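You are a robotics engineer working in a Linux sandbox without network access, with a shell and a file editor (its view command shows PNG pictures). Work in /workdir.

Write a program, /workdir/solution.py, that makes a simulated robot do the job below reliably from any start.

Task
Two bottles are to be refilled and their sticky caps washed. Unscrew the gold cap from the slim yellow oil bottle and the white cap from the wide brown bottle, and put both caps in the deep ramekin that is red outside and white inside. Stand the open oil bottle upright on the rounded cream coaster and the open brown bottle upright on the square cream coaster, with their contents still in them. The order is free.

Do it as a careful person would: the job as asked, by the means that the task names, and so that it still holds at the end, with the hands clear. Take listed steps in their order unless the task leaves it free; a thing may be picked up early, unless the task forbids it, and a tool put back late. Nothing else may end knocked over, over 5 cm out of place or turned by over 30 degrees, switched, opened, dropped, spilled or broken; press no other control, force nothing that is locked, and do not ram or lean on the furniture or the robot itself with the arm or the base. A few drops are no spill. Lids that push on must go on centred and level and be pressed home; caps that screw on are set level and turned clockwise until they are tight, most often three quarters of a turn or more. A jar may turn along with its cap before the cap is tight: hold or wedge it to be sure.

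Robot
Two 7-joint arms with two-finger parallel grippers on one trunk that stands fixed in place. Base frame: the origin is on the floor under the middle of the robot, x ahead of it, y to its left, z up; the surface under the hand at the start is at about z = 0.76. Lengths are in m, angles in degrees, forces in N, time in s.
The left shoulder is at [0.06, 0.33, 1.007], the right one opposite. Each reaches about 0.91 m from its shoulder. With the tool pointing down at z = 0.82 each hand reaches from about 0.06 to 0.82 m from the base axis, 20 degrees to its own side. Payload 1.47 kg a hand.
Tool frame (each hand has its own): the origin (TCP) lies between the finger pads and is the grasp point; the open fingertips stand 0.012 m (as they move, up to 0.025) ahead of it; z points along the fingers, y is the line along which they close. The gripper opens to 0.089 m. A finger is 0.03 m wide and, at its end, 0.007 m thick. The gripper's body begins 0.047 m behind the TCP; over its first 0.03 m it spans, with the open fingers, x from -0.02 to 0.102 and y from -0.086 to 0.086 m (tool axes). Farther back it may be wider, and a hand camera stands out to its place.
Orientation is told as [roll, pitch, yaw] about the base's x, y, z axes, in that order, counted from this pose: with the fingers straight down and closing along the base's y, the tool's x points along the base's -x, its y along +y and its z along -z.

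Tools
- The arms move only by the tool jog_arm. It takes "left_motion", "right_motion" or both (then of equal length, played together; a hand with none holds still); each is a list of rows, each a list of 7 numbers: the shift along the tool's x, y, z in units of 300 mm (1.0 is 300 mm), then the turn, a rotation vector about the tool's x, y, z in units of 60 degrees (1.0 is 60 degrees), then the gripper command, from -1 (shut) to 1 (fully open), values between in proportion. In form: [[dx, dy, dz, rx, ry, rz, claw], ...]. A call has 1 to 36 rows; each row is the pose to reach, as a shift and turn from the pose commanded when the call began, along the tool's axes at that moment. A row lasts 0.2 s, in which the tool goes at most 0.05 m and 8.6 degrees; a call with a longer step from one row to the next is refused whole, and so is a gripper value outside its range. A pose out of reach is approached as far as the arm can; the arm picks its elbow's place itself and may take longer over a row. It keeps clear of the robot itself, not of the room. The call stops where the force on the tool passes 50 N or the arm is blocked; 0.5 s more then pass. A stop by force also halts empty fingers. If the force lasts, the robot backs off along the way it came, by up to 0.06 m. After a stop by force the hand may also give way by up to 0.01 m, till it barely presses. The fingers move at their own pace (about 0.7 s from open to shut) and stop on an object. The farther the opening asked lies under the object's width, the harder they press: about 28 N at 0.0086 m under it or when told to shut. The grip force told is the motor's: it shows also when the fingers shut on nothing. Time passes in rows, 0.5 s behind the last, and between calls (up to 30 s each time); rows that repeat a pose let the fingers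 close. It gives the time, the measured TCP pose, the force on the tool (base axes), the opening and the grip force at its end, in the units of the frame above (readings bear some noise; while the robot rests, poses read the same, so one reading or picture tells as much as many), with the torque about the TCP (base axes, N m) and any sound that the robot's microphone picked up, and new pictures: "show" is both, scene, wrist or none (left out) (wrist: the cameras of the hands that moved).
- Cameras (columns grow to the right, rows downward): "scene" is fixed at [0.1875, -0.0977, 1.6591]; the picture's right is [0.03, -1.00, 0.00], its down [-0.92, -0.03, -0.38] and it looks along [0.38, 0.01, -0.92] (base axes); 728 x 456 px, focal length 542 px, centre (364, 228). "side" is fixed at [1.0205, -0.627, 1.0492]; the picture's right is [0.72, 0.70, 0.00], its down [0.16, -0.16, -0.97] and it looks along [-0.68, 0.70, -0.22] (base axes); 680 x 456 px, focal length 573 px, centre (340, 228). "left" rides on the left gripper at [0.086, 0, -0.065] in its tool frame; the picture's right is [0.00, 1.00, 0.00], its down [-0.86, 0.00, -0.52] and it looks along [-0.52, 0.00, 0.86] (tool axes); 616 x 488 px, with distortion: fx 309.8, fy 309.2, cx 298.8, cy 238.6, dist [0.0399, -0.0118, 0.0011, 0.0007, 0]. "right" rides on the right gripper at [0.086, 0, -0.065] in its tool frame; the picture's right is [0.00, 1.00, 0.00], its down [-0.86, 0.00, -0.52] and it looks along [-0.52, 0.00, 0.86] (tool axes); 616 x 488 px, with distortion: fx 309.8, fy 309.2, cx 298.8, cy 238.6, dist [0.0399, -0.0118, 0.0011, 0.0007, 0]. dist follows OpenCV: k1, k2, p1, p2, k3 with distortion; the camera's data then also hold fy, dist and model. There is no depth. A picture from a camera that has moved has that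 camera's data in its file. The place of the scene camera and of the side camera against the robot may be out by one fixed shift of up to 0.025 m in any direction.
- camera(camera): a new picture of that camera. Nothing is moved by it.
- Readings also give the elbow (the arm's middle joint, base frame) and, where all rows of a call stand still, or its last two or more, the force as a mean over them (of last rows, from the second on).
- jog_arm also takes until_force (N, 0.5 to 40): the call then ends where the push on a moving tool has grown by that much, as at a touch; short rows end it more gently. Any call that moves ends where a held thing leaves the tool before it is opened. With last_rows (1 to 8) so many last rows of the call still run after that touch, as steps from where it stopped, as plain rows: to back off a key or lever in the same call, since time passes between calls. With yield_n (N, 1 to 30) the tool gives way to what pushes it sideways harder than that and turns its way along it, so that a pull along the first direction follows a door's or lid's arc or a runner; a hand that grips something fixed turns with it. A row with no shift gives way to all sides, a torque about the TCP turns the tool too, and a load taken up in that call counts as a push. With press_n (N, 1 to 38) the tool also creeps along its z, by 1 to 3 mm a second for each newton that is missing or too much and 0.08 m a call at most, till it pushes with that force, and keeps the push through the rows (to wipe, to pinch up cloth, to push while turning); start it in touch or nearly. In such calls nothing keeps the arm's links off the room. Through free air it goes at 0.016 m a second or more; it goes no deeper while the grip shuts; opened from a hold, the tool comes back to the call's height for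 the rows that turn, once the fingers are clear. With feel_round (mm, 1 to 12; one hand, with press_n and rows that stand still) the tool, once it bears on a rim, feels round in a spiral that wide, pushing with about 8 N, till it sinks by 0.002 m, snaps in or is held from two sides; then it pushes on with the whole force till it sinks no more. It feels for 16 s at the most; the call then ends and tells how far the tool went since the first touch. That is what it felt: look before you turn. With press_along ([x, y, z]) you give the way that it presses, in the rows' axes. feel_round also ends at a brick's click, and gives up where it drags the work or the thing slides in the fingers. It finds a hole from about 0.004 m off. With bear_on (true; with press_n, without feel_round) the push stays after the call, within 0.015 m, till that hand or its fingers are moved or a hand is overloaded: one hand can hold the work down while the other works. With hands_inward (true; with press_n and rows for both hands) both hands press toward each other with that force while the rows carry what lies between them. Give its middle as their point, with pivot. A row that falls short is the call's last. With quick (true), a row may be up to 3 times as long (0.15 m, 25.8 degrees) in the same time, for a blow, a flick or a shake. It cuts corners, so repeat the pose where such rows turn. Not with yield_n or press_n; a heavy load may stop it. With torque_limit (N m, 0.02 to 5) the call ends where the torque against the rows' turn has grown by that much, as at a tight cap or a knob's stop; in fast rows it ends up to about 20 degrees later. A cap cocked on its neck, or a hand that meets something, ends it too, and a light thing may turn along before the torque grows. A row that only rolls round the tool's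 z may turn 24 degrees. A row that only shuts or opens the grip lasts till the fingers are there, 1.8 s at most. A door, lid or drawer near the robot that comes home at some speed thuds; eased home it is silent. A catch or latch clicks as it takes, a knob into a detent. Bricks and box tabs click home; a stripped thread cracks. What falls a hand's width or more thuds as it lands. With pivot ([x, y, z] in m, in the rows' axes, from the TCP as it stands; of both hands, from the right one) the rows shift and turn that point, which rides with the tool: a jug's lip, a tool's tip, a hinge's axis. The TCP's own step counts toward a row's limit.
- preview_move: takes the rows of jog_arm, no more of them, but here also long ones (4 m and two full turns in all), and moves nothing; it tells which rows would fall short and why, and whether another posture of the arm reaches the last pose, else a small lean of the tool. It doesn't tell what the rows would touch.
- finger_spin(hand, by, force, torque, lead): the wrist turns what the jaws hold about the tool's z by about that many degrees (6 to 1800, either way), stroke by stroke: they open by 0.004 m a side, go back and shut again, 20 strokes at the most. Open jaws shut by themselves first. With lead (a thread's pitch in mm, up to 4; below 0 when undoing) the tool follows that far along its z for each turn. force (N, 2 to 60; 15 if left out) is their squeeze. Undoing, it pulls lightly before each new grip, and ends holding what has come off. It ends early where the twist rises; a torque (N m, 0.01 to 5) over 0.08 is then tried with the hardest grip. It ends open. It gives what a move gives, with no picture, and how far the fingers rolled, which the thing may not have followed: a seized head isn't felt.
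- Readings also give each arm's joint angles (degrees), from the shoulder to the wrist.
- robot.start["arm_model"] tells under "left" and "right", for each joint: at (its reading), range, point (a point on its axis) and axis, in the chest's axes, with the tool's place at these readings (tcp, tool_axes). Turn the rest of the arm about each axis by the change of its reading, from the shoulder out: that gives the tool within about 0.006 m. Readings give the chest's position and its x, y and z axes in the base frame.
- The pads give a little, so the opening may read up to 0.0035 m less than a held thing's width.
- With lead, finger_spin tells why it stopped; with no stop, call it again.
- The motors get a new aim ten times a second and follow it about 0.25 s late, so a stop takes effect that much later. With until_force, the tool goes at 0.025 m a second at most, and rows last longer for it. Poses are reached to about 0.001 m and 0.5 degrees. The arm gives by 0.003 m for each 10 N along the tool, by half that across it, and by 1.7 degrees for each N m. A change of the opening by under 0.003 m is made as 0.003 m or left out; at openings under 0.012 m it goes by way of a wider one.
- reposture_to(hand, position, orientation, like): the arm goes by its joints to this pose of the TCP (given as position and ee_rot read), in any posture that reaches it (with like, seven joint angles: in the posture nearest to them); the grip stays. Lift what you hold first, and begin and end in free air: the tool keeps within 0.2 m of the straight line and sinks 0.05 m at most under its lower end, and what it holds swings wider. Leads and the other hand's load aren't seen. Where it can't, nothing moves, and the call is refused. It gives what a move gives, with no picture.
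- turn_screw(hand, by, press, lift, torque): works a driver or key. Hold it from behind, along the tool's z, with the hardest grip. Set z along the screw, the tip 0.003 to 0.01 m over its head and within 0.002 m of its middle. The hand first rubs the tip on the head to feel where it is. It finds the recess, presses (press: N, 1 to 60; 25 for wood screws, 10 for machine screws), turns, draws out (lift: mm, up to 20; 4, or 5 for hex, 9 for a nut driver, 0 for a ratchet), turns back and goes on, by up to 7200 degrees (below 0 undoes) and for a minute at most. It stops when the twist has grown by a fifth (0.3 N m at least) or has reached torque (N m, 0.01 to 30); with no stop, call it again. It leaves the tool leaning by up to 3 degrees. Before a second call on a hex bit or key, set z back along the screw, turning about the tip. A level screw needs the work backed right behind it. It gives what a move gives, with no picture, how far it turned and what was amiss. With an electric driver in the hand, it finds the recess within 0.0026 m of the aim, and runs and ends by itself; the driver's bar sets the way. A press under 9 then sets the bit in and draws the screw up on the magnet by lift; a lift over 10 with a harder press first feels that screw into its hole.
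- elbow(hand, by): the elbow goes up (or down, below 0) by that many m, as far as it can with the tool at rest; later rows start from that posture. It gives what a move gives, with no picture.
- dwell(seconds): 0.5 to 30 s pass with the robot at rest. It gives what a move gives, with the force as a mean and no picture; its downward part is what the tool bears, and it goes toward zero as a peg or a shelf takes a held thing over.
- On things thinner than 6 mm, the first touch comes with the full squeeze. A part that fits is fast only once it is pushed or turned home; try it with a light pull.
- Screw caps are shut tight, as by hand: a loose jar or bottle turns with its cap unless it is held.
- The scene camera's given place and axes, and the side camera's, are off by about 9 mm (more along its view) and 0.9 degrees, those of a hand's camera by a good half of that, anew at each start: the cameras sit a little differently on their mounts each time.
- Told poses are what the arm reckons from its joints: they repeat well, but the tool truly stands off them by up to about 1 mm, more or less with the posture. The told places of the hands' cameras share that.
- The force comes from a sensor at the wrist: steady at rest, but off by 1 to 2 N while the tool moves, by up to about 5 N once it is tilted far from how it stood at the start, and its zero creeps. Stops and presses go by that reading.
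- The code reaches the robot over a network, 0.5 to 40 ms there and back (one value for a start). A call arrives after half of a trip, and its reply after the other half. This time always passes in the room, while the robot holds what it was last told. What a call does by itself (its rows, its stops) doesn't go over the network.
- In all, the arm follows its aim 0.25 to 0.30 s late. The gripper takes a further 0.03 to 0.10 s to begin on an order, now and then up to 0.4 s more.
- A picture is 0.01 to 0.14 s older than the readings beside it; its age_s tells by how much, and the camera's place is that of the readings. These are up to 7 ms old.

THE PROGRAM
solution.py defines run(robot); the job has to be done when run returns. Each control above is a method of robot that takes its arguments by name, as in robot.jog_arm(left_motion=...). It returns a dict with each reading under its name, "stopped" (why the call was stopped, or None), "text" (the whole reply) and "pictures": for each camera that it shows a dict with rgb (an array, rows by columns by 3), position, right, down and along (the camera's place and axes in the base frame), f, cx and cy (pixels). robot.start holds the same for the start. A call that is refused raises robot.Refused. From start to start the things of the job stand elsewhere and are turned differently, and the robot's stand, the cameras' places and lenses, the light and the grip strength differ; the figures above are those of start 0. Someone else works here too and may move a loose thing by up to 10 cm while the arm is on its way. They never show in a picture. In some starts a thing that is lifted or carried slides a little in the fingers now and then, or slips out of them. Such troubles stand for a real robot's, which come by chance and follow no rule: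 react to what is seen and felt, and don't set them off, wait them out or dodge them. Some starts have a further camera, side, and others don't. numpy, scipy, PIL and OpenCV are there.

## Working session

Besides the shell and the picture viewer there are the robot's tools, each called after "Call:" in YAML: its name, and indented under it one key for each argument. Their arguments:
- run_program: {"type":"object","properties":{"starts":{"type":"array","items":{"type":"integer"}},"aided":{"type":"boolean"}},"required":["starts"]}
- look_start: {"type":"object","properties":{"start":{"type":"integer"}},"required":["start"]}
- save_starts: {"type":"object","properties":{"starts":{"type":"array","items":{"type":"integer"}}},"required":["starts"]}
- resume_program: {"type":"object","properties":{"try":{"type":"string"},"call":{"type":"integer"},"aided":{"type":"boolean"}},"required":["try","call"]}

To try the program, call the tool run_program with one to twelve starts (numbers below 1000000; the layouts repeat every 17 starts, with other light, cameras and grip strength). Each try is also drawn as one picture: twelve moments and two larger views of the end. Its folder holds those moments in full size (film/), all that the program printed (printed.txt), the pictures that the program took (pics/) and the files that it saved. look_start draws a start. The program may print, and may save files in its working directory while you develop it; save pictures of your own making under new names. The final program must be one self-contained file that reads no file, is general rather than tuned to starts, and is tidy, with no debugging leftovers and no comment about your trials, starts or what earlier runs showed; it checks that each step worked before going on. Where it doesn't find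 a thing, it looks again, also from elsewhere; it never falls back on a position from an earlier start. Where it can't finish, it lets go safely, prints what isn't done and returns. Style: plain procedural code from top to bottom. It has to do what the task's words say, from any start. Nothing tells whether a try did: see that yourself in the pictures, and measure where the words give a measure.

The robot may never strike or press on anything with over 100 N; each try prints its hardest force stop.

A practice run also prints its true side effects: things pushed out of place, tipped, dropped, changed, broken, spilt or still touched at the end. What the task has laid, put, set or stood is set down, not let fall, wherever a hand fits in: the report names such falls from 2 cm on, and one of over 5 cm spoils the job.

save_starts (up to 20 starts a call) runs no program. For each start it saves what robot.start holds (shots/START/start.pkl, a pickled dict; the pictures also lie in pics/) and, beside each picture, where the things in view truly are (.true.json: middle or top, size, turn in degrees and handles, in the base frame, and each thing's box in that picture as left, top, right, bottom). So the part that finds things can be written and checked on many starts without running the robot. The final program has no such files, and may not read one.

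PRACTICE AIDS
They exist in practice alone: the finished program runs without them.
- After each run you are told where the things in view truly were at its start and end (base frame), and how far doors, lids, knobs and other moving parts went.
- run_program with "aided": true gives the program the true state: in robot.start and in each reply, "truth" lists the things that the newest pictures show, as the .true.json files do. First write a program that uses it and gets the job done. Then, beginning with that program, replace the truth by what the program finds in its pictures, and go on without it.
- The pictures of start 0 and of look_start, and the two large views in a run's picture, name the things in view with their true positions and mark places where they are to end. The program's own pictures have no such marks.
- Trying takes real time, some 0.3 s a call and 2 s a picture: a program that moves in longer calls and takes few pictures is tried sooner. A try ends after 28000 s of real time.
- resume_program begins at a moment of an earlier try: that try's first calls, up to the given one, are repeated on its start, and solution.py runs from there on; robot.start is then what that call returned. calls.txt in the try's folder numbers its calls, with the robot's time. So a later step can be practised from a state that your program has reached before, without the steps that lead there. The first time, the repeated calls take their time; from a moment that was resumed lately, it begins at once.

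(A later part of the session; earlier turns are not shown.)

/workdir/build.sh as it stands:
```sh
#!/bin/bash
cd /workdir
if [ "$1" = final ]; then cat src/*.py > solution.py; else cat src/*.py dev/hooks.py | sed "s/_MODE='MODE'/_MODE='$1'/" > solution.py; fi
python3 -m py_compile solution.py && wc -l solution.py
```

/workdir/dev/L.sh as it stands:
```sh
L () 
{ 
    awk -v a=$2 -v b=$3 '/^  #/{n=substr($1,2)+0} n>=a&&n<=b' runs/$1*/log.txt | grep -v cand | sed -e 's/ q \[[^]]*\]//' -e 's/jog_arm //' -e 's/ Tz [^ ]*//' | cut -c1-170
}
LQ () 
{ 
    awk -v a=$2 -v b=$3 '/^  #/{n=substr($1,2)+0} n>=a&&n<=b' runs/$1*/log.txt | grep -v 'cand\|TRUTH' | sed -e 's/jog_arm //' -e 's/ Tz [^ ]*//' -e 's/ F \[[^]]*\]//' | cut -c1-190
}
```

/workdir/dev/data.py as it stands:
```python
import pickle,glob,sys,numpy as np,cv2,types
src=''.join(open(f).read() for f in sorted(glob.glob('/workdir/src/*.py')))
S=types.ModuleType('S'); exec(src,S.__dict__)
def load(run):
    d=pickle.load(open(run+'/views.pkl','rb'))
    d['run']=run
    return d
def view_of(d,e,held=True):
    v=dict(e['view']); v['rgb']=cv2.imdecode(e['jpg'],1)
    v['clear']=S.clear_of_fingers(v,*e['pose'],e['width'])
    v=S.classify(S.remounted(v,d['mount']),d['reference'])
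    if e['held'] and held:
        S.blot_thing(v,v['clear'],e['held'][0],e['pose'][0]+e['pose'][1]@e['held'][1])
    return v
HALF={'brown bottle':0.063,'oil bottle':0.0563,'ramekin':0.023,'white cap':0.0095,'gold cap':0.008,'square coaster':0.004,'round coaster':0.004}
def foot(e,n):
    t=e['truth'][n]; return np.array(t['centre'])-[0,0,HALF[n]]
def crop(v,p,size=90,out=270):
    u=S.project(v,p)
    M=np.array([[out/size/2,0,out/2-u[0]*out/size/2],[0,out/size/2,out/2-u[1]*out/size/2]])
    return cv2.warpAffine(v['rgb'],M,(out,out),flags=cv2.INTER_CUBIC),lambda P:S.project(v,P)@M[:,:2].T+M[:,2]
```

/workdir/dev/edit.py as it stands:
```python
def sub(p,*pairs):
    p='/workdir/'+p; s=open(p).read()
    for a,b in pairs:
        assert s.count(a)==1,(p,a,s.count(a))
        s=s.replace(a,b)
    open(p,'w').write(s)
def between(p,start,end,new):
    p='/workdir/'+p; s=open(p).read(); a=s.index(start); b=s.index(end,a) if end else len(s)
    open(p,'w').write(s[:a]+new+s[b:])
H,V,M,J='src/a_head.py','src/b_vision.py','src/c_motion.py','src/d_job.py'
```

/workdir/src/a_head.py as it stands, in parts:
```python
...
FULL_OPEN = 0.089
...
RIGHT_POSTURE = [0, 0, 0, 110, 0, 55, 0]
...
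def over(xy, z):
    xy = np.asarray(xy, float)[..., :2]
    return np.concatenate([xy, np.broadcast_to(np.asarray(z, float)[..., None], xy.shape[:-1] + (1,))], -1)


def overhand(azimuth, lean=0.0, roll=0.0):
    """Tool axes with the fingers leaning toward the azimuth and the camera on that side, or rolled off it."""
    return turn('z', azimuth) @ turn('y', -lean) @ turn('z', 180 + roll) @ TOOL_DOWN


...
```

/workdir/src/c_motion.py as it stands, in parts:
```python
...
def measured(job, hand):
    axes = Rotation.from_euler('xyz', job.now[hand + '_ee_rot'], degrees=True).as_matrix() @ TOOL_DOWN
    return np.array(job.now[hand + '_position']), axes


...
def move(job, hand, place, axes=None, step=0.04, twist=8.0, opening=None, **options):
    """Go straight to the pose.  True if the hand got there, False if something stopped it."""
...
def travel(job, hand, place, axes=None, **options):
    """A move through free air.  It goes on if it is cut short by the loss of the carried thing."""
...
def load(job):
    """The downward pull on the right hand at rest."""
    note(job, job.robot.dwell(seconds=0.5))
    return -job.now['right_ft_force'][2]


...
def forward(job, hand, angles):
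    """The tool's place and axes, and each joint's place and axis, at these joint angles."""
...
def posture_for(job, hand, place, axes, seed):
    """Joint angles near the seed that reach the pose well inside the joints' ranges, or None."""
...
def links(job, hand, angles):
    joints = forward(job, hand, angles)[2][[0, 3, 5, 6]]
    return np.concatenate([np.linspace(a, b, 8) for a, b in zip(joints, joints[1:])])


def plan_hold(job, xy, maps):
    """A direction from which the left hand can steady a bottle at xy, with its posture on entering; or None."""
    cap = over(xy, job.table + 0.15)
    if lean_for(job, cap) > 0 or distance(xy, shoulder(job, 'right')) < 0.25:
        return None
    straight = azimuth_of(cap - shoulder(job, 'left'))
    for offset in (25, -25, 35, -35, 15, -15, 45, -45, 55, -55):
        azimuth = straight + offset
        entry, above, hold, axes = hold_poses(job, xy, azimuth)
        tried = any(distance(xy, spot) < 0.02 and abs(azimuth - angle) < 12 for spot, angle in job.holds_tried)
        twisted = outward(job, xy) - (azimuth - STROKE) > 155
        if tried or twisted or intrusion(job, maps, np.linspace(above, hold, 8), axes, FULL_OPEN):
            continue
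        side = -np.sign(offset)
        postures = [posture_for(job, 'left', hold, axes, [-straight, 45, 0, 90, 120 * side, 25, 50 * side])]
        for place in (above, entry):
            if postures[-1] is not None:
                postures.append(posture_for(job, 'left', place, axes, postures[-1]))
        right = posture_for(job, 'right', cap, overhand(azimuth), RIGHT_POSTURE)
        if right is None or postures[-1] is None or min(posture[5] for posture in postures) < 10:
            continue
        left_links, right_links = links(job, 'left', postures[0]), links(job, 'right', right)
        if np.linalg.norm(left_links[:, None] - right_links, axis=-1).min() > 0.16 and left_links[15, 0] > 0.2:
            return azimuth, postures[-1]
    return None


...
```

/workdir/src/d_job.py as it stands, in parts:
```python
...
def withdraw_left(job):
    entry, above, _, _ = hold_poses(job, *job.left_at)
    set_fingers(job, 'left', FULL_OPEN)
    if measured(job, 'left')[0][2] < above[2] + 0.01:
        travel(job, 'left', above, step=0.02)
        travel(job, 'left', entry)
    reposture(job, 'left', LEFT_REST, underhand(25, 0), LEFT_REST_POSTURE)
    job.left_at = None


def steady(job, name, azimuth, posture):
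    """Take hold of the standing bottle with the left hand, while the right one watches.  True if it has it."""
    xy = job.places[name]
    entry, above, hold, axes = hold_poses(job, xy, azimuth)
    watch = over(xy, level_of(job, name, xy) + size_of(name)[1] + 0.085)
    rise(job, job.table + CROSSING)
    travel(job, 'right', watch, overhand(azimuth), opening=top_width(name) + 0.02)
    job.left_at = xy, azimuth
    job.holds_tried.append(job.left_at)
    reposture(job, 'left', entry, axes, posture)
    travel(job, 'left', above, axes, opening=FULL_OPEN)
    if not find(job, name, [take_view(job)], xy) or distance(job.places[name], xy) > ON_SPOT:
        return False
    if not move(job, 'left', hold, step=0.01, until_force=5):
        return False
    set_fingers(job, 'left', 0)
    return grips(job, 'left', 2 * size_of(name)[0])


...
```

```bash
cd /workdir && . dev/L.sh; awk '/^  #/{n=substr($1,2)+0} n>=119&&n<=128' runs/016_start56/log.txt | grep -v cand | cut -c1-400; echo; LQ 016_start56 145 166; echo; L 016_start61 170 184; echo; L 016_start58 119 134
```

```text
  #119 t=219.2 jog_arm right [0.5196, -0.2604, 0.9706] [0.0, 0.3, -171.7] w 0.0355 0.0 F [-0.1, -0.3, -0.2] Tz -0.01 q [-36, -1, 45, 117, 1, 63, 0]   
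< set_down None
< move_bottle None
> locate oil bottle
  #120 t=220.8 jog_arm right [0.4918, -0.2643, 0.9552] [0.0, 0.2, -171.2] w 0.0355 0.1 F [0.0, -0.3, 0.2] Tz -0.01 q [-36, -7, 43, 125, 6, 60, -5]   
  #121 camera right
    find oil bottle 1 True [0.5186, -0.2595] err [0.6 1.5]
< locate [0.5186, -0.2595]
> steady oil bottle 2.936 [71.0075, 19.1277, 11.6948, 90.0282, -66.2295, 77.6679, -75.3076]
  #122 t=222.7 jog_arm right [0.5178, -0.2585, 0.961] [0.1, 0.3, -176.9] w 0.0437 0.1 F [-0.4, -0.4, 0.3] Tz 0.0 q [-36, -1, 45, 119, 1, 61, 5]   
  #123 t=225.9 reposture_to left [0.3495, -0.2188, 1.0902] [0.3, -60.2, 2.6] w 0.0884 0.0 F [-0.5, 0.5, 0.1] Tz -0.05 q [69, 19, 13, 90, -66, 78, -75]   
  #124 t=226.7 jog_arm left [0.3564, -0.2273, 1.0675] [-0.1, -59.9, 3.1] w 0.0888 0.1 F [-0.4, 0.1, -0.4] Tz -0.02 q [69, 21, 13, 89, -67, 76, -73]   {'left hand out of reach, approached as far as the arm can': 'row 1 (row 1: the arm would meet the other arm; short by 0.01 m and 0.0 degrees)'}
> let_go_safely
  #125 t=228.0 jog_arm right [0.5181, -0.2587, 0.9608] [0.1, 0.3, -176.9] w 0.0555 0.0 F [-0.1, -0.3, 0.0] Tz 0.0 q [-36, -1, 45, 119, 0, 61, 5]   
  #126 t=229.2 jog_arm left [0.3566, -0.227, 1.0676] [-0.1, -59.9, 3.2] w 0.0888 0.0 F [-0.4, 0.3, 0.1] Tz -0.04 q [69, 21, 13, 89, -67, 76, -73]   
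  #127 t=231.7 reposture_to left [0.3303, 0.4203, 1.1203] [-0.1, -0.2, 25.1] w 0.0888 0.1 F [-0.3, 0.1, 0.3] Tz 0.01 q [7, -38, -16, 123, -9, 93, -161]   
  #128 t=232.6 jog_arm right [0.5182, -0.2586, 0.9997] [0.0, 0.1, -176.9] w 0.0551 0.1 F [-0.2, -0.5, 0.2] Tz -0.01 q [-36, -3, 44, 114, 2, 68, 3]   

  #145 camera right
    find brown bottle 1 True [0.7566, -0.276] err [-0.4  1. ]
< locate [0.7566, -0.276]
< left_undone ()
> left_undone oil bottle
< left_undone (the oil bottle is still shut)
> cap_to_ramekin oil bottle
> open_bottle oil bottle
> locate oil bottle
  #146 t=286.5 right [0.4899, -0.2635, 0.9561] [-0.3, -0.2, -171.4] w 0.0555 0.1 q [-28, -7, 35, 125, 5, 60, -3]   
  #147 camera right
    find oil bottle 1 True [0.5182, -0.2597] err [0.2 1.3]
< locate [0.5182, -0.2597]
> plan_station oil bottle
    route [0.46, -0.3] ([0.4577, -0.2463], 0.008) [0.4554, -0.1926]
< plan_station ([0.46, -0.3], (-42.59, [61.9237, -11.6547, -1.3099, 129.8353, -79.42, 15.9762, -91.978]))
> move_bottle oil bottle [0.46, -0.3]
> pick_up oil bottle 0
  #148 t=289.0 right [0.5183, -0.2597, 0.9505] [-0.3, -0.2, -171.4] w 0.0514 0.0 q [-28, 0, 36, 119, 0, 60, 0]   
  #149 camera right
    find oil bottle 1 True [0.5188, -0.26] err [0.8 1. ]
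  #150 t=292.8 right [0.5182, -0.26, 0.8853] [-0.3, -0.2, -171.4] w 0.0514 0.1 q [-26, 5, 35, 125, -4, 50, 3] {'until_force': 4}  
  #151 t=294.1 right [0.5182, -0.2601, 0.8854] [-0.3, -0.2, -171.4] w 0.0237 28.0 q [-26, 5, 35, 125, -4, 50, 3]   
< pick_up True
> carry_to [0.46, -0.3]
    route [0.5177, -0.2595] ([0.4888, -0.2798], 0.008) [0.46, -0.3]
  #152 t=295.6 right [0.5174, -0.2589, 0.9115] [-0.3, -0.2, -171.4] w 0.0237 27.9 q [-26, 3, 35, 123, -1, 54, 1]   
  #153 t=296.5 right [0.4881, -0.2798, 0.9115] [-0.3, -0.2, -173.2] w 0.0237 27.7 q [-28, -4, 34, 130, 3, 53, -2]   
  #154 t=297.5 right [0.4591, -0.2994, 0.9113] [-0.3, -0.2, -175.5] w 0.0237 27.5 q [-28, -10, 31, 136, 7, 53, -6]   
< carry_to True
> set_down
  #155 t=301.2 right [0.4595, -0.299, 0.8853] [-0.3, -0.2, -175.4] w 0.0233 27.7 q [-28, -7, 32, 138, 5, 48, -4] {'until_force': 2.5} STOP stopped in row 16 (right hand): the force on the to
  #156 t=302.6 right [0.4587, -0.298, 0.8853] [-0.3, -0.2, -175.5] w 0.0355 0.0 q [-28, -7, 32, 138, 5, 48, -4]   
  #157 t=304.8 right [0.4587, -0.299, 0.9694] [0.0, -0.4, -175.5] w 0.0355 0.1 q [-27, -15, 29, 130, 8, 63, -6]   
< set_down None
< move_bottle None
> locate oil bottle
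  #158 t=305.5 right [0.4287, -0.3009, 0.9542] [0.4, 0.0, -175.5] w 0.0355 0.1 q [-25, -20, 27, 137, 10, 61, -8]   
  #159 camera right
    find oil bottle 1 True [0.4595, -0.2983] err [0.5 1.7]
< locate [0.4595, -0.2983]
> steady oil bottle -42.59 [61.9237, -11.6547, -1.3099, 129.8353, -79.42, 15.9762, -91.978]
  #160 t=307.9 right [0.4587, -0.2975, 0.961] [0.1, 0.2, 137.2] w 0.0437 0.1 q [-35, -16, 37, 131, 10, 62, 38]   
  #161 t=310.2 reposture_to left [0.3295, -0.1579, 1.0901] [0.2, -60.0, -42.4] w 0.0884 0.0 q [60, -11, 0, 130, -79, 16, -91]   
  #162 t=311.7 left [0.3614, -0.2082, 0.9598] [0.1, -60.0, -43.1] w 0.0884 0.1 q [57, 10, 3, 119, -118, 18, -51]   
  #163 camera right
    find oil bottle 1 True [0.4609, -0.2992] err [1.9 0.8]
  #164 t=320.5 left [0.4567, -0.2968, 0.8202] [0.1, -60.0, -43.1] w 0.0884 0.1 q [54, 46, 4, 87, -132, 19, -41] {'until_force': 5}  
  #165 t=322.9 left [0.4562, -0.2971, 0.8202] [0.2, -60.0, -43.1] w 0.0396 27.9 q [54, 46, 4, 87, -132, 19, -41]   
< steady True
> unscrew oil bottle -42.59
  #166 t=324.6 right [0.4597, -0.2988, 0.9342] [0.3, 0.1, 97.2] w 0.0437 0.1 q [-40, -14, 42, 133, 11, 58, 77]   

  #170 t=310.3 right [0.4976, -0.2608, 0.8818] [0.1, 0.0, -170.8] w 0.0455 0.1 F [0.3, -0.1, -0.1] {'until_force': 4}  
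  #171 t=311.8 right [0.4975, -0.2608, 0.8817] [0.2, 0.0, -170.8] w 0.0178 27.5 F [0.1, -0.4, -0.2]   
< pick_up True
> carry_to_coaster
> carry_to [0.3393, -0.2379]
    route [0.4976, -0.2612] ([0.4184, -0.2495], 0.008) [0.3393, -0.2379]
  #172 t=313.3 right [0.4975, -0.2603, 0.9087] [0.1, 0.1, -171.2] w 0.0111 2.7 F [0.1, -0.3, -0.2]   
      TRUTH oil bottle [0.497, -0.261, 0.817] -> [0.496, -0.26, 0.817] tilt 2
  #173 t=313.7 right [0.4965, -0.26, 0.9075] [0.1, 0.0, -171.3] w 0.0 21.7 F [-0.1, 0.0, -0.4]  STOP stopped in row 1 (right hand): the held thing left the tool; the comm
      TRUTH oil bottle [0.496, -0.26, 0.817] -> [0.496, -0.258, 0.817] tilt 0
< carry_to False
< carry_to_coaster False
  #174 t=315.3 right [0.4966, -0.2601, 0.9075] [0.1, 0.0, -171.3] w 0.0525 0.1 F [0.2, -0.3, -0.1]   
  #175 t=316.4 right [0.4961, -0.2597, 0.9709] [0.1, 0.1, -171.3] w 0.0525 0.0 F [-0.1, -0.6, 0.1]   
< move_bottle None
> locate oil bottle
  #176 t=317.2 right [0.4679, -0.2657, 0.955] [0.1, 0.1, -170.8] w 0.0525 0.1 F [0.2, -0.2, 0.2]   
  #177 camera right
    find oil bottle 1 True [0.4949, -0.256] err [-1.1  2. ]
< locate [0.4949, -0.256]
> locate round coaster
  #178 t=318.6 right [0.422, -0.2108, 0.955] [0.0, -0.1, -161.7] w 0.0525 0.0 F [0.2, -0.4, -0.4]   
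  #179 camera right
    find round coaster 1 True [0.4239, -0.2103] err [-1.1  0.7]
< locate [0.4239, -0.2103]
> move_bottle oil bottle [0.4239, -0.2103]
> pick_up oil bottle 0
  #180 t=321.8 right [0.4947, -0.2566, 0.9472] [-0.1, -0.1, -170.5] w 0.0462 0.0 F [-0.1, -0.5, -0.2]   
  #181 camera right
    find oil bottle 1 True [0.495, -0.2568] err [-1.   1.2]
  #182 t=325.4 right [0.495, -0.2571, 0.8822] [-0.1, -0.1, -170.5] w 0.0462 0.1 F [0.2, -0.4, 0.0] {'until_force': 4}  
  #183 t=326.9 right [0.4949, -0.2569, 0.8822] [-0.2, -0.1, -170.5] w 0.0178 27.5 F [0.2, -0.1, -0.2]   
< pick_up True
> carry_to_coaster
> carry_to [0.3384, -0.2384]
    route [0.4946, -0.2565] ([0.4165, -0.2475], 0.008) [0.3384, -0.2384]
  #184 t=329.2 right [0.4941, -0.2564, 0.9074] [-0.1, -0.1, -170.5] w 0.0178 27.9 F [0.1, -0.1, -1.7]   
      TRUTH oil bottle [0.496, -0.257, 0.817] -> [0.495, -0.257, 0.842] tilt 0

  #119 t=216.9 right [0.4097, -0.3262, 0.9144] [-0.1, 16.9, -179.4] w 0.0236 27.8 F [0.2, 0.5, -1.2]   
      TRUTH oil bottle [0.374, -0.302, 0.846] -> [0.414, -0.328, 0.846] tilt 1
      TRUTH gold cap [0.375, -0.301, 0.898] -> [0.414, -0.327, 0.898] tilt 1
  #120 t=218.1 right [0.4484, -0.3509, 0.9148] [-0.2, 16.7, 177.1] w 0.0236 27.7 F [-0.2, 0.4, -1.5]   
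      TRUTH oil bottle [0.414, -0.328, 0.846] -> [0.452, -0.353, 0.846] tilt 1
      TRUTH gold cap [0.414, -0.327, 0.898] -> [0.453, -0.352, 0.898] tilt 1
< carry_to True
  #121 camera right
    find round coaster 1 False [0.4548, -0.3514] 
< carry_to_coaster True
> set_down
  #122 t=223.1 right [0.4473, -0.3504, 0.8933] [-0.2, 16.7, 177.2] w 0.0236 28.0 F [-0.2, 0.4, -0.7] {'until_force': 2.5} STOP stopped in row 13 (right hand): the force o
      TRUTH oil bottle [0.452, -0.353, 0.846] -> [0.451, -0.352, 0.825] tilt 1
      TRUTH gold cap [0.453, -0.352, 0.898] -> [0.451, -0.351, 0.877] tilt 1
  #123 t=224.5 right [0.4467, -0.3494, 0.8935] [-0.2, 16.7, 177.2] w 0.0356 0.0 F [-0.3, 0.5, 0.1]   
  #124 t=225.8 right [0.4234, -0.3489, 0.9696] [-0.3, 16.8, 177.2] w 0.0356 0.0 F [-0.1, 0.3, 0.1]   
< set_down None
< move_bottle None
> locate oil bottle
  #125 t=227.0 right [0.4233, -0.3484, 0.9549] [0.1, 0.2, 176.6] w 0.0356 0.1 F [-0.1, 0.6, -0.1]   
  #126 camera right
    find oil bottle 1 True [0.4492, -0.3517] err [-1.8  1.3]
< locate [0.4492, -0.3517]
> steady oil bottle -84.88 [53.765, -0.5162, -5.2084, 117.0466, 75.1389, 32.0247, 87.15]
  #127 t=230.4 right [0.4489, -0.3507, 0.9692] [-0.3, -0.1, 94.8] w 0.0436 0.1 F [-0.6, -0.1, 0.4]   
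  #128 t=236.1 reposture_to left [0.4075, -0.1675, 1.0898] [0.0, -60.0, -85.2] w 0.0887 0.0 F [0.3, 0.5, 0.1]   
  #129 t=237.4 left [0.4376, -0.2189, 0.9608] [0.2, -60.1, -84.9] w 0.0887 0.0 F [0.2, 0.0, 0.5]   
  #130 camera right
    find oil bottle 1 True [0.4492, -0.3522] err [-1.8  0.8]
  #131 t=246.2 left [0.4496, -0.3486, 0.8201] [0.1, -60.0, -84.8] w 0.0887 0.1 F [0.3, 0.4, 0.1] {'until_force': 5}  
  #132 t=247.8 left [0.4495, -0.3484, 0.8197] [0.1, -60.0, -84.8] w 0.0392 27.9 F [0.3, 0.5, 0.2]   
< steady True
> unscrew oil bottle -84.88
  #133 t=249.6 right [0.4488, -0.3519, 0.9431] [-0.1, 0.0, 54.9] w 0.0436 0.0 F [-0.2, 0.4, 0.3]   
  #134 camera right
    find oil bottle 1 True [0.449, -0.3533] err [-1.  -0.3]
```

```bash
cd /workdir && cat dev/plan.py && cat > dev/gap.py <<'E'
import sys,glob,re,pickle,ast,numpy as np
from types import SimpleNamespace as NS
sys.path.insert(0,'.')
ns={}
exec(''.join(open('src/'+f).read() for f in('a_head.py','b_vision.py','c_motion.py','d_job.py')),ns)
for pre in sys.argv[1:]:
  for d in sorted(glob.glob('runs/%s*'%pre)):
    v=pickle.load(open(d+'/views.pkl','rb')); job=NS(arms=v['arms'],chest=v['chest'])
    q={}; out=[]; on=False
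    for l in open(d+'/log.txt'):
        if l.startswith('> steady'): on=True; cur=[]; out.append((l.split()[2],l.split()[4],cur))
        if l.startswith('> put_in') or l.startswith('> let_go'): on=False
        m=re.match(r'  #(\d+) t=\S+ (\w+) (left|right) .* q (\[[^]]*\])',l)
        if m:
            q[m.group(3)]=ast.literal_eval(m.group(4))
            if on and m.group(3)=='left' and len(q)==2:
                a,b=ns['links'](job,'left',q['left']),ns['links'](job,'right',q['right'])
                D=np.linalg.norm(a[:,None]-b,axis=-1); i,j=np.unravel_index(D.argmin(),D.shape)
                cur.append('%.3f(%d,%d)'%(D.min(),i,j))
    for o in out: print(d[5:],o[0],o[1],' '.join(o[2]))
E
python3 dev/gap.py 015 016
```

```text
"""offline station plans for the recorded layouts"""
import sys,time; sys.path.insert(0,'dev')
from data import *
from types import SimpleNamespace
from multiprocessing import Pool
def work(r):
    d=load(r); e=d['views'][0]; e=d['views'][6]
    places={n:foot(e,n)[:2] for n in('ramekin',*S.COASTERS,*S.COASTERS.values())}
    job=SimpleNamespace(places=places,table=d['table'],bare=d['bare'],arms=d['arms'],chest=d['chest'],holds_tried=[],caps={})
    out=[]
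    for n in S.COASTERS:
        t=time.time()
        try:
            st,(az,q)=S.plan_station(job,n); c=places[S.COASTERS[n]]
            out.append('%s d=%.2f az=%d in=%.2f ht=%.3f/%.3f (%.0fs)'%(np.round(st,2),S.distance(st,c),az,S.value_at(S.gap_to(~job.bare),st),S.route(job,n,places[n],st)[1],S.route(job,n,st,c)[1],time.time()-t))
        except S.Trouble as x: out.append(str(x))
        places[n]=places[S.COASTERS[n]]
    return '%2d '%(int(r.split('start')[1])%17)+' | '.join(out)
runs={}
for r in sorted(glob.glob('runs/008*')+glob.glob('runs/01*')):
    if glob.glob(r+'/views.pkl'): runs[int(r.split('start')[1])%17]=r
with Pool(2) as p: print(*p.map(work,[runs[k] for k in sorted(runs)],1),sep='\n')
015_start51 brown -40.35 0.233(23,12) 0.266(23,20) 0.230(15,23) 0.230(15,23) 0.209(18,23) 0.247(23,14) 0.238(23,12) 0.650(2,4)
015_start51 oil -66.21 0.317(23,19) 0.278(23,23) 0.258(21,23) 0.257(21,23) 0.227(22,23) 0.261(23,23) 0.318(23,18) 0.660(0,0)
015_start52 brown -2.16 0.181(23,11) 0.202(23,12) 0.248(19,23) 0.248(19,23) 0.223(20,23) 0.202(23,12) 0.194(23,12) 0.660(0,0)
015_start52 oil 6.791 0.159(23,12) 0.203(15,11) 0.231(17,23) 0.232(17,23) 0.201(19,23) 0.222(23,13) 0.212(23,12) 0.614(23,23)
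015_start53 brown -23.26 0.192(23,11) 0.230(23,12) 0.267(23,23) 0.267(23,23) 0.231(23,23) 0.222(23,13) 0.199(23,12) 0.660(0,0)
015_start53 oil -35.15 0.169(23,11) 0.223(23,1) 0.242(18,23) 0.242(18,23) 0.214(20,23) 0.212(22,13) 0.175(23,12) 0.633(5,7)
015_start54 brown -18.47 0.240(23,12) 0.256(23,13) 0.256(19,23) 0.247(20,23) 0.213(21,23) 0.240(23,13) 0.249(23,12) 0.660(0,0)
015_start54 oil -13.31 0.225(23,12) 0.238(23,12) 0.242(19,23) 0.242(19,23) 0.218(21,23) 0.226(23,13) 0.235(23,12) 0.660(0,0)
016_start55 brown -75.98 0.324(23,21) 0.285(23,23) 0.262(20,23) 0.262(20,23) 0.227(21,23) 0.271(23,23) 0.321(23,20) 0.660(0,0)
016_start55 oil -54.8 0.315(23,14) 0.278(23,23) 0.246(23,23) 0.250(23,23) 0.213(23,23) 0.265(23,23) 0.320(23,17) 0.660(0,0)
016_start56 brown -11.3 0.198(23,11) 0.224(23,12) 0.247(19,23) 0.247(19,23) 0.216(20,23) 0.203(23,12) 0.210(23,12) 0.659(0,1)
016_start56 oil 2.936 0.122(23,11) 0.125(23,11)
016_start56 oil -42.59 0.233(23,12) 0.255(23,14) 0.225(17,23) 0.225(17,23) 0.202(19,23) 0.237(23,14) 0.238(23,12) 0.657(0,2)
016_start57 brown -21.43 0.208(23,12) 0.242(23,12) 0.254(21,23) 0.254(21,23) 0.222(23,23) 0.234(23,13) 0.217(23,12) 0.660(0,0)
016_start57 oil -105.9 0.291(23,18) 0.277(23,23) 0.238(18,23) 0.238(18,23) 0.212(20,23) 0.266(23,23) 0.298(23,15) 0.536(5,7)
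016_start58 brown -23.25 0.196(23,11) 0.233(23,12) 0.261(23,23) 0.261(23,23) 0.221(23,23) 0.219(23,13) 0.203(23,12) 0.660(0,0)
016_start58 oil -84.88 0.297(23,14) 0.283(23,23) 0.242(18,23) 0.242(18,23) 0.213(20,23) 0.269(23,22) 0.295(23,14) 0.638(5,7)
016_start59 brown -18.58 0.202(23,12) 0.228(23,12) 0.262(22,23) 0.262(22,23) 0.219(23,23) 0.210(23,13) 0.203(23,12) 0.660(0,0)
016_start59 oil -76.65 0.259(23,13) 0.248(15,12) 0.220(15,23) 0.220(15,23) 0.200(15,21) 0.250(17,13) 0.262(23,13) 0.524(4,7)
016_start60 brown -17.03 0.198(23,12) 0.228(23,12) 0.262(22,23) 0.262(22,23) 0.232(23,23) 0.221(23,12) 0.212(23,12) 0.660(0,0)
016_start60 oil -10.6 0.219(23,12) 0.245(23,13) 0.220(17,23) 0.220(17,23) 0.206(20,23) 0.241(23,13) 0.243(23,13) 0.651(23,20)
016_start61 brown -80.48 0.322(23,18) 0.290(23,23) 0.272(20,23) 0.263(20,23) 0.221(22,23) 0.271(23,23) 0.310(23,17) 0.660(0,0)
016_start61 oil -88.28 0.289(23,15) 0.271(23,23) 0.234(18,23) 0.234(18,23) 0.207(20,23) 0.261(23,22) 0.290(23,15) 0.567(4,7)
```

```bash
cd /workdir && cat > dev/gap2.py <<'E'
import sys,glob,re,pickle,ast,numpy as np
from types import SimpleNamespace as NS
ns={}
exec(''.join(open('src/'+f).read() for f in('a_head.py','b_vision.py','c_motion.py','d_job.py')),ns)
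S=NS(**ns)
for pre in sys.argv[1:]:
  for d in sorted(glob.glob('runs/%s*'%pre)):
    v=pickle.load(open(d+'/views.pkl','rb')); job=NS(arms=v['arms'],chest=v['chest'],table=v['table'])
    q={}; on=False
    for l in open(d+'/log.txt'):
        if l.startswith('> plan_station'): seed=q['right']
        if l.startswith('> steady'): on=True; az=float(l.split()[4])
        m=re.match(r'  #(\d+) t=\S+ (\w+) (left|right) (\[[^]]*\]) .* q (\[[^]]*\])',l)
        if m:
            q[m.group(3)]=ast.literal_eval(m.group(5))
            if m.group(3)=='right': p=np.array(ast.literal_eval(m.group(4)))
            if on and m.group(3)=='left':
                on=False; a=S.links(job,'left',q['left']); o=[]
                for r in (q['right'],S.posture_for(job,'right',S.over(p,job.table+.15),S.overhand(az),S.RIGHT_POSTURE),S.posture_for(job,'right',S.over(p,job.table+.15),S.overhand(az),seed)):
                    o.append('%.3f %s'%(np.linalg.norm(a[:,None]-S.links(job,'right',r),axis=-1).min(),np.round(r).astype(int)[:4]))
                print(d[5:],az,*o)
E
python3 dev/gap2.py 015 016
```

```text
015_start51 -40.35 0.233 [-43 -16  48 125] 0.252 [  3  -6   5 133] 0.243 [-27  -7  35 133]
015_start51 -66.21 0.317 [-10  38  31  67] 0.302 [10 36 -1 76] 0.317 [-10  40  30  75]
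015_start52 -2.16 0.181 [-5 43 39 62] 0.147 [12 39  8 72] 0.183 [-7 44 39 71]
015_start52 6.791 0.159 [-52  -4  75 118] 0.154 [ 12   2  13 124] 0.162 [-33   5  58 124]
015_start53 -23.26 0.192 [-20  23  26  87] 0.159 [ 1 24  0 95] 0.185 [-20  26  25  94]
015_start53 -35.15 0.169 [-51 -23  45 132] 0.206 [ -1 -12   0 140] 0.174 [-45 -16  43 139]
015_start54 -18.47 0.240 [-26  32  50  83] 0.191 [ 7 26  5 92] 0.222 [-18  31  37  92]
015_start54 -13.31 0.225 [-11  44  46  65] 0.188 [11 37  6 74] 0.226 [-12  45  43  73]
016_start55 -75.98 0.324 [-51  16  60 103] 0.316 [  3  12  -1 111] 0.326 [-31  15  36 111]
016_start55 -54.8 0.315 [-11  51  44  52] 0.291 [ 9 44  0 63] 0.319 [-15  52  45  61]
016_start56 -11.3 0.198 [ 2 47 31 51] 0.179 [13 44  6 63] 0.205 [-1 48 32 62]
016_start56 2.936 0.122 [-36  -1  45 119] 0.109 [  4   3   4 124] 0.116 [-41   4  50 124]
016_start56 -42.59 0.233 [-35 -16  37 131] 0.248 [  1  -9   3 137] 0.232 [-33 -12  36 137]
016_start57 -21.43 0.208 [-24  25  37  87] 0.173 [ 3 24  2 95] 0.206 [-24  28  35  95]
016_start57 -105.9 0.291 [-57 -45  54 138] 0.320 [ -3 -21  11 147] 0.311 [-34 -27  41 146]
016_start58 -23.25 0.196 [-25  24  33  87] 0.159 [ 1 24  0 95] 0.193 [-25  27  32  95]
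016_start58 -84.88 0.297 [-54 -23  46 132] 0.316 [ -5 -11   2 139] 0.308 [-34 -13  30 139]
016_start59 -18.58 0.202 [-16  35  34  72] 0.165 [ 5 33  2 81] 0.201 [-17  37  34  81]
016_start59 -76.65 0.259 [-60 -46  53 139] 0.313 [ -2 -21   7 148] 0.288 [-39 -29  42 147]
016_start60 -17.03 0.198 [-14  40  37  64] 0.164 [ 6 37  3 75] 0.200 [-15  41  34  74]
016_start60 -10.6 0.219 [-32  13  57 108] 0.195 [ 10  11  10 113] 0.223 [-28  17  51 113]
016_start61 -80.48 0.322 [-53  -2  49 115] 0.317 [ -1   3  -2 123] 0.320 [-32   3  29 123]
016_start61 -88.28 0.289 [-81 -35  77 120] 0.319 [  4  -1   6 128] 0.318 [-39  -1  48 128]
```

```bash
cd /workdir && python3 - <<'E'
import sys; sys.path.insert(0,'dev')
from edit import *
sub(M,("""        right = posture_for(job, 'right', cap, overhand(azimuth), RIGHT_POSTURE)
""","""        right = posture_for(job, 'right', cap, overhand(azimuth), job.now['right_joint angles'])
"""),
("""        left_links, right_links = links(job, 'left', postures[0]), links(job, 'right', right)
        if np.linalg.norm(left_links[:, None] - right_links, axis=-1).min() > 0.16 and left_links[15, 0] > 0.2:
""","""        left_links = np.concatenate([links(job, 'left', posture) for posture in postures])
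        apart = np.linalg.norm(left_links[:, None] - links(job, 'right', right), axis=-1).min()
        wrist = forward(job, 'left', postures[0])[2][5]
        if apart > 0.17 and wrist[0] > 0.2:
"""))
sub(J,("""    if measured(job, 'left')[0][2] < above[2] + 0.01:
        travel(job, 'left', above, step=0.02)
        travel(job, 'left', entry)
""","""    if measured(job, 'left')[0][2] < above[2] - 0.01:
        travel(job, 'left', above, step=0.02)
    if measured(job, 'left')[0][2] < entry[2] - 0.01:
        move(job, 'left', entry)
"""),
("""    travel(job, 'left', above, axes, opening=FULL_OPEN)
    if not find""","""    if not move(job, 'left', above, axes, opening=FULL_OPEN):
        return False
    if not find"""))
sub('dev/plan.py',("holds_tried=[],caps={})","holds_tried=[],caps={},now={'right_joint angles':[-25,10,35,110,0,60,0]})"),("glob.glob('runs/01*')","glob.glob('runs/01[0-2]*')+glob.glob('runs/01[5-6]*')"))
E
./build.sh; grep -n "^S\b\|import" dev/data.py; time python3 dev/plan.py
```

```text
1351 solution.py
1:import pickle,glob,sys,numpy as np,cv2,types
3:S=types.ModuleType('S'); exec(src,S.__dict__)
 0 [ 0.47 -0.27] d=0.00 az=-40 in=0.14 ht=0.046/0.008 (1s) | [ 0.69 -0.22] d=0.00 az=-66 in=0.19 ht=0.008/0.008 (1s)
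 1 [ 0.68 -0.14] d=0.10 az=-2 in=0.16 ht=0.008/0.008 (1s) | [ 0.48 -0.16] d=0.11 az=-4 in=0.16 ht=0.008/0.008 (1s)
 2 [ 0.64 -0.32] d=0.10 az=-23 in=0.09 ht=0.008/0.008 (1s) | [ 0.44 -0.34] d=0.00 az=-35 in=0.08 ht=0.008/0.008 (1s)
 3 [ 0.66 -0.2 ] d=0.10 az=-16 in=0.21 ht=0.046/0.008 (1s) | [ 0.68 -0.16] d=0.09 az=-13 in=0.20 ht=0.046/0.008 (1s)
 4 [ 0.57 -0.3 ] d=0.00 az=-75 in=0.06 ht=0.046/0.008 (1s) | [ 0.72 -0.22] d=0.09 az=-54 in=0.14 ht=0.008/0.008 (1s)
 5 [ 0.7  -0.16] d=0.13 az=-82 in=0.10 ht=0.008/0.008 (1s) | [ 0.46 -0.3 ] d=0.11 az=-42 in=0.15 ht=0.008/0.008 (1s)
 6 [ 0.64 -0.28] d=0.11 az=-21 in=0.14 ht=0.046/0.008 (1s) | [ 0.4  -0.28] d=0.10 az=-105 in=0.15 ht=0.090/0.008 (1s)
 7 [ 0.64 -0.28] d=0.10 az=-21 in=0.13 ht=0.008/0.008 (1s) | [ 0.46 -0.35] d=0.00 az=-84 in=0.06 ht=0.008/0.008 (1s)
 8 [ 0.7  -0.22] d=0.11 az=-15 in=0.16 ht=0.008/0.008 (1s) | [ 0.4 -0.3] d=0.09 az=-76 in=0.11 ht=0.008/0.008 (1s)
 9 [ 0.7  -0.24] d=0.00 az=-17 in=0.17 ht=0.046/0.008 (1s) | [ 0.56 -0.14] d=0.08 az=-88 in=0.15 ht=0.008/0.008 (1s)
10 [ 0.53 -0.36] d=0.00 az=-80 in=0.06 ht=0.008/0.008 (1s) | [ 0.5  -0.26] d=0.09 az=-88 in=0.12 ht=0.008/0.008 (1s)
11 [ 0.56 -0.38] d=0.00 az=-30 in=0.06 ht=0.046/0.008 (1s) | [ 0.48 -0.3 ] d=0.13 az=-101 in=0.14 ht=0.008/0.008 (1s)
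12 [ 0.7 -0.2] d=0.10 az=-64 in=0.19 ht=0.008/0.008 (1s) | [ 0.61 -0.3 ] d=0.00 az=-23 in=0.12 ht=0.008/0.008 (1s)
13 [ 0.63 -0.17] d=0.00 az=-16 in=0.19 ht=0.008/0.008 (1s) | [ 0.48 -0.3 ] d=0.00 az=-80 in=0.07 ht=0.017/0.008 (1s)
14 [ 0.6  -0.24] d=0.10 az=-71 in=0.07 ht=0.008/0.008 (1s) | [ 0.4  -0.16] d=0.09 az=-80 in=0.15 ht=0.090/0.008 (1s)
15 [ 0.7  -0.26] d=0.11 az=-17 in=0.15 ht=0.046/0.008 (1s) | [ 0.42 -0.32] d=0.09 az=-106 in=0.09 ht=0.008/0.008 (1s)
16 [ 0.64 -0.32] d=0.10 az=-23 in=0.09 ht=0.008/0.008 (1s) | [ 0.48 -0.22] d=0.13 az=-97 in=0.18 ht=0.008/0.008 (1s)
real	0m12.642s
user	0m19.962s
sys	0m4.242s
```

```bash
cd /workdir && grep -B3 "left the tool" runs/0{0,10,11,12,15,16}*/log.txt 2>/dev/null | grep "#" | sed -e 's/ q \[[^]]*\]//' -e 's/ Tz [^ ]*//' | cut -c1-200
```

```text
runs/010_start10/log.txt-  #191 t=334.8 jog_arm right [0.7006, -0.0809, 1.0673] [-0.2, 20.1, -165.3] w 0.0231 27.6 F [-0.2, -0.5, -0.4]   
runs/010_start10/log.txt-  #192 camera right
runs/010_start10/log.txt:  #193 t=336.7 jog_arm right [0.5813, 0.0799, 1.0681] [0.0, 24.9, -130.3] w 0.0 19.9 F [-0.2, -0.1, -0.1]  STOP stopped in row 5 (right hand): the held thing left the tool; th
runs/010_start10/log.txt-  #340 t=521.9 jog_arm right [0.5806, 0.0792, 1.0686] [0.1, 25.2, -130.1] w 0.0227 27.5 F [-0.3, -0.9, 0.8]   
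runs/010_start10/log.txt-  #341 camera right
runs/010_start10/log.txt:  #342 t=523.1 jog_arm right [0.5023, 0.0543, 1.0674] [1.6, 20.9, -107.9] w 0.0 20.1 F [-0.3, -0.4, 0.1]  STOP stopped in row 4 (right hand): the held thing left the tool; the
runs/012_start21/log.txt-  #182 t=353.8 jog_arm right [0.6791, -0.1942, 0.9048] [0.2, 17.8, -167.3] w 0.018 27.9 F [0.2, 0.2, -0.1]   
runs/012_start21/log.txt:  #183 t=355.2 jog_arm right [0.6478, -0.1635, 0.9053] [-0.2, 18.0, -164.1] w 0.0 22.9 F [0.3, 0.4, 1.0]  STOP stopped in row 3 (right hand): the held thing left the tool; the
runs/015_start53/log.txt:  #114 t=203.0 jog_arm right [0.568, 0.0849, 0.9118] [-0.1, -0.1, -140.6] w 0.0 14.7 F [-0.3, 0.2, 0.2]  STOP stopped in row 4 (right hand): the held thing left the tool; the 
runs/016_start61/log.txt-  #172 t=313.3 jog_arm right [0.4975, -0.2603, 0.9087] [0.1, 0.1, -171.2] w 0.0111 2.7 F [0.1, -0.3, -0.2]   
runs/016_start61/log.txt:  #173 t=313.7 jog_arm right [0.4965, -0.26, 0.9075] [0.1, 0.0, -171.3] w 0.0 21.7 F [-0.1, 0.0, -0.4]  STOP stopped in row 1 (right hand): the held thing left the tool; the c
```

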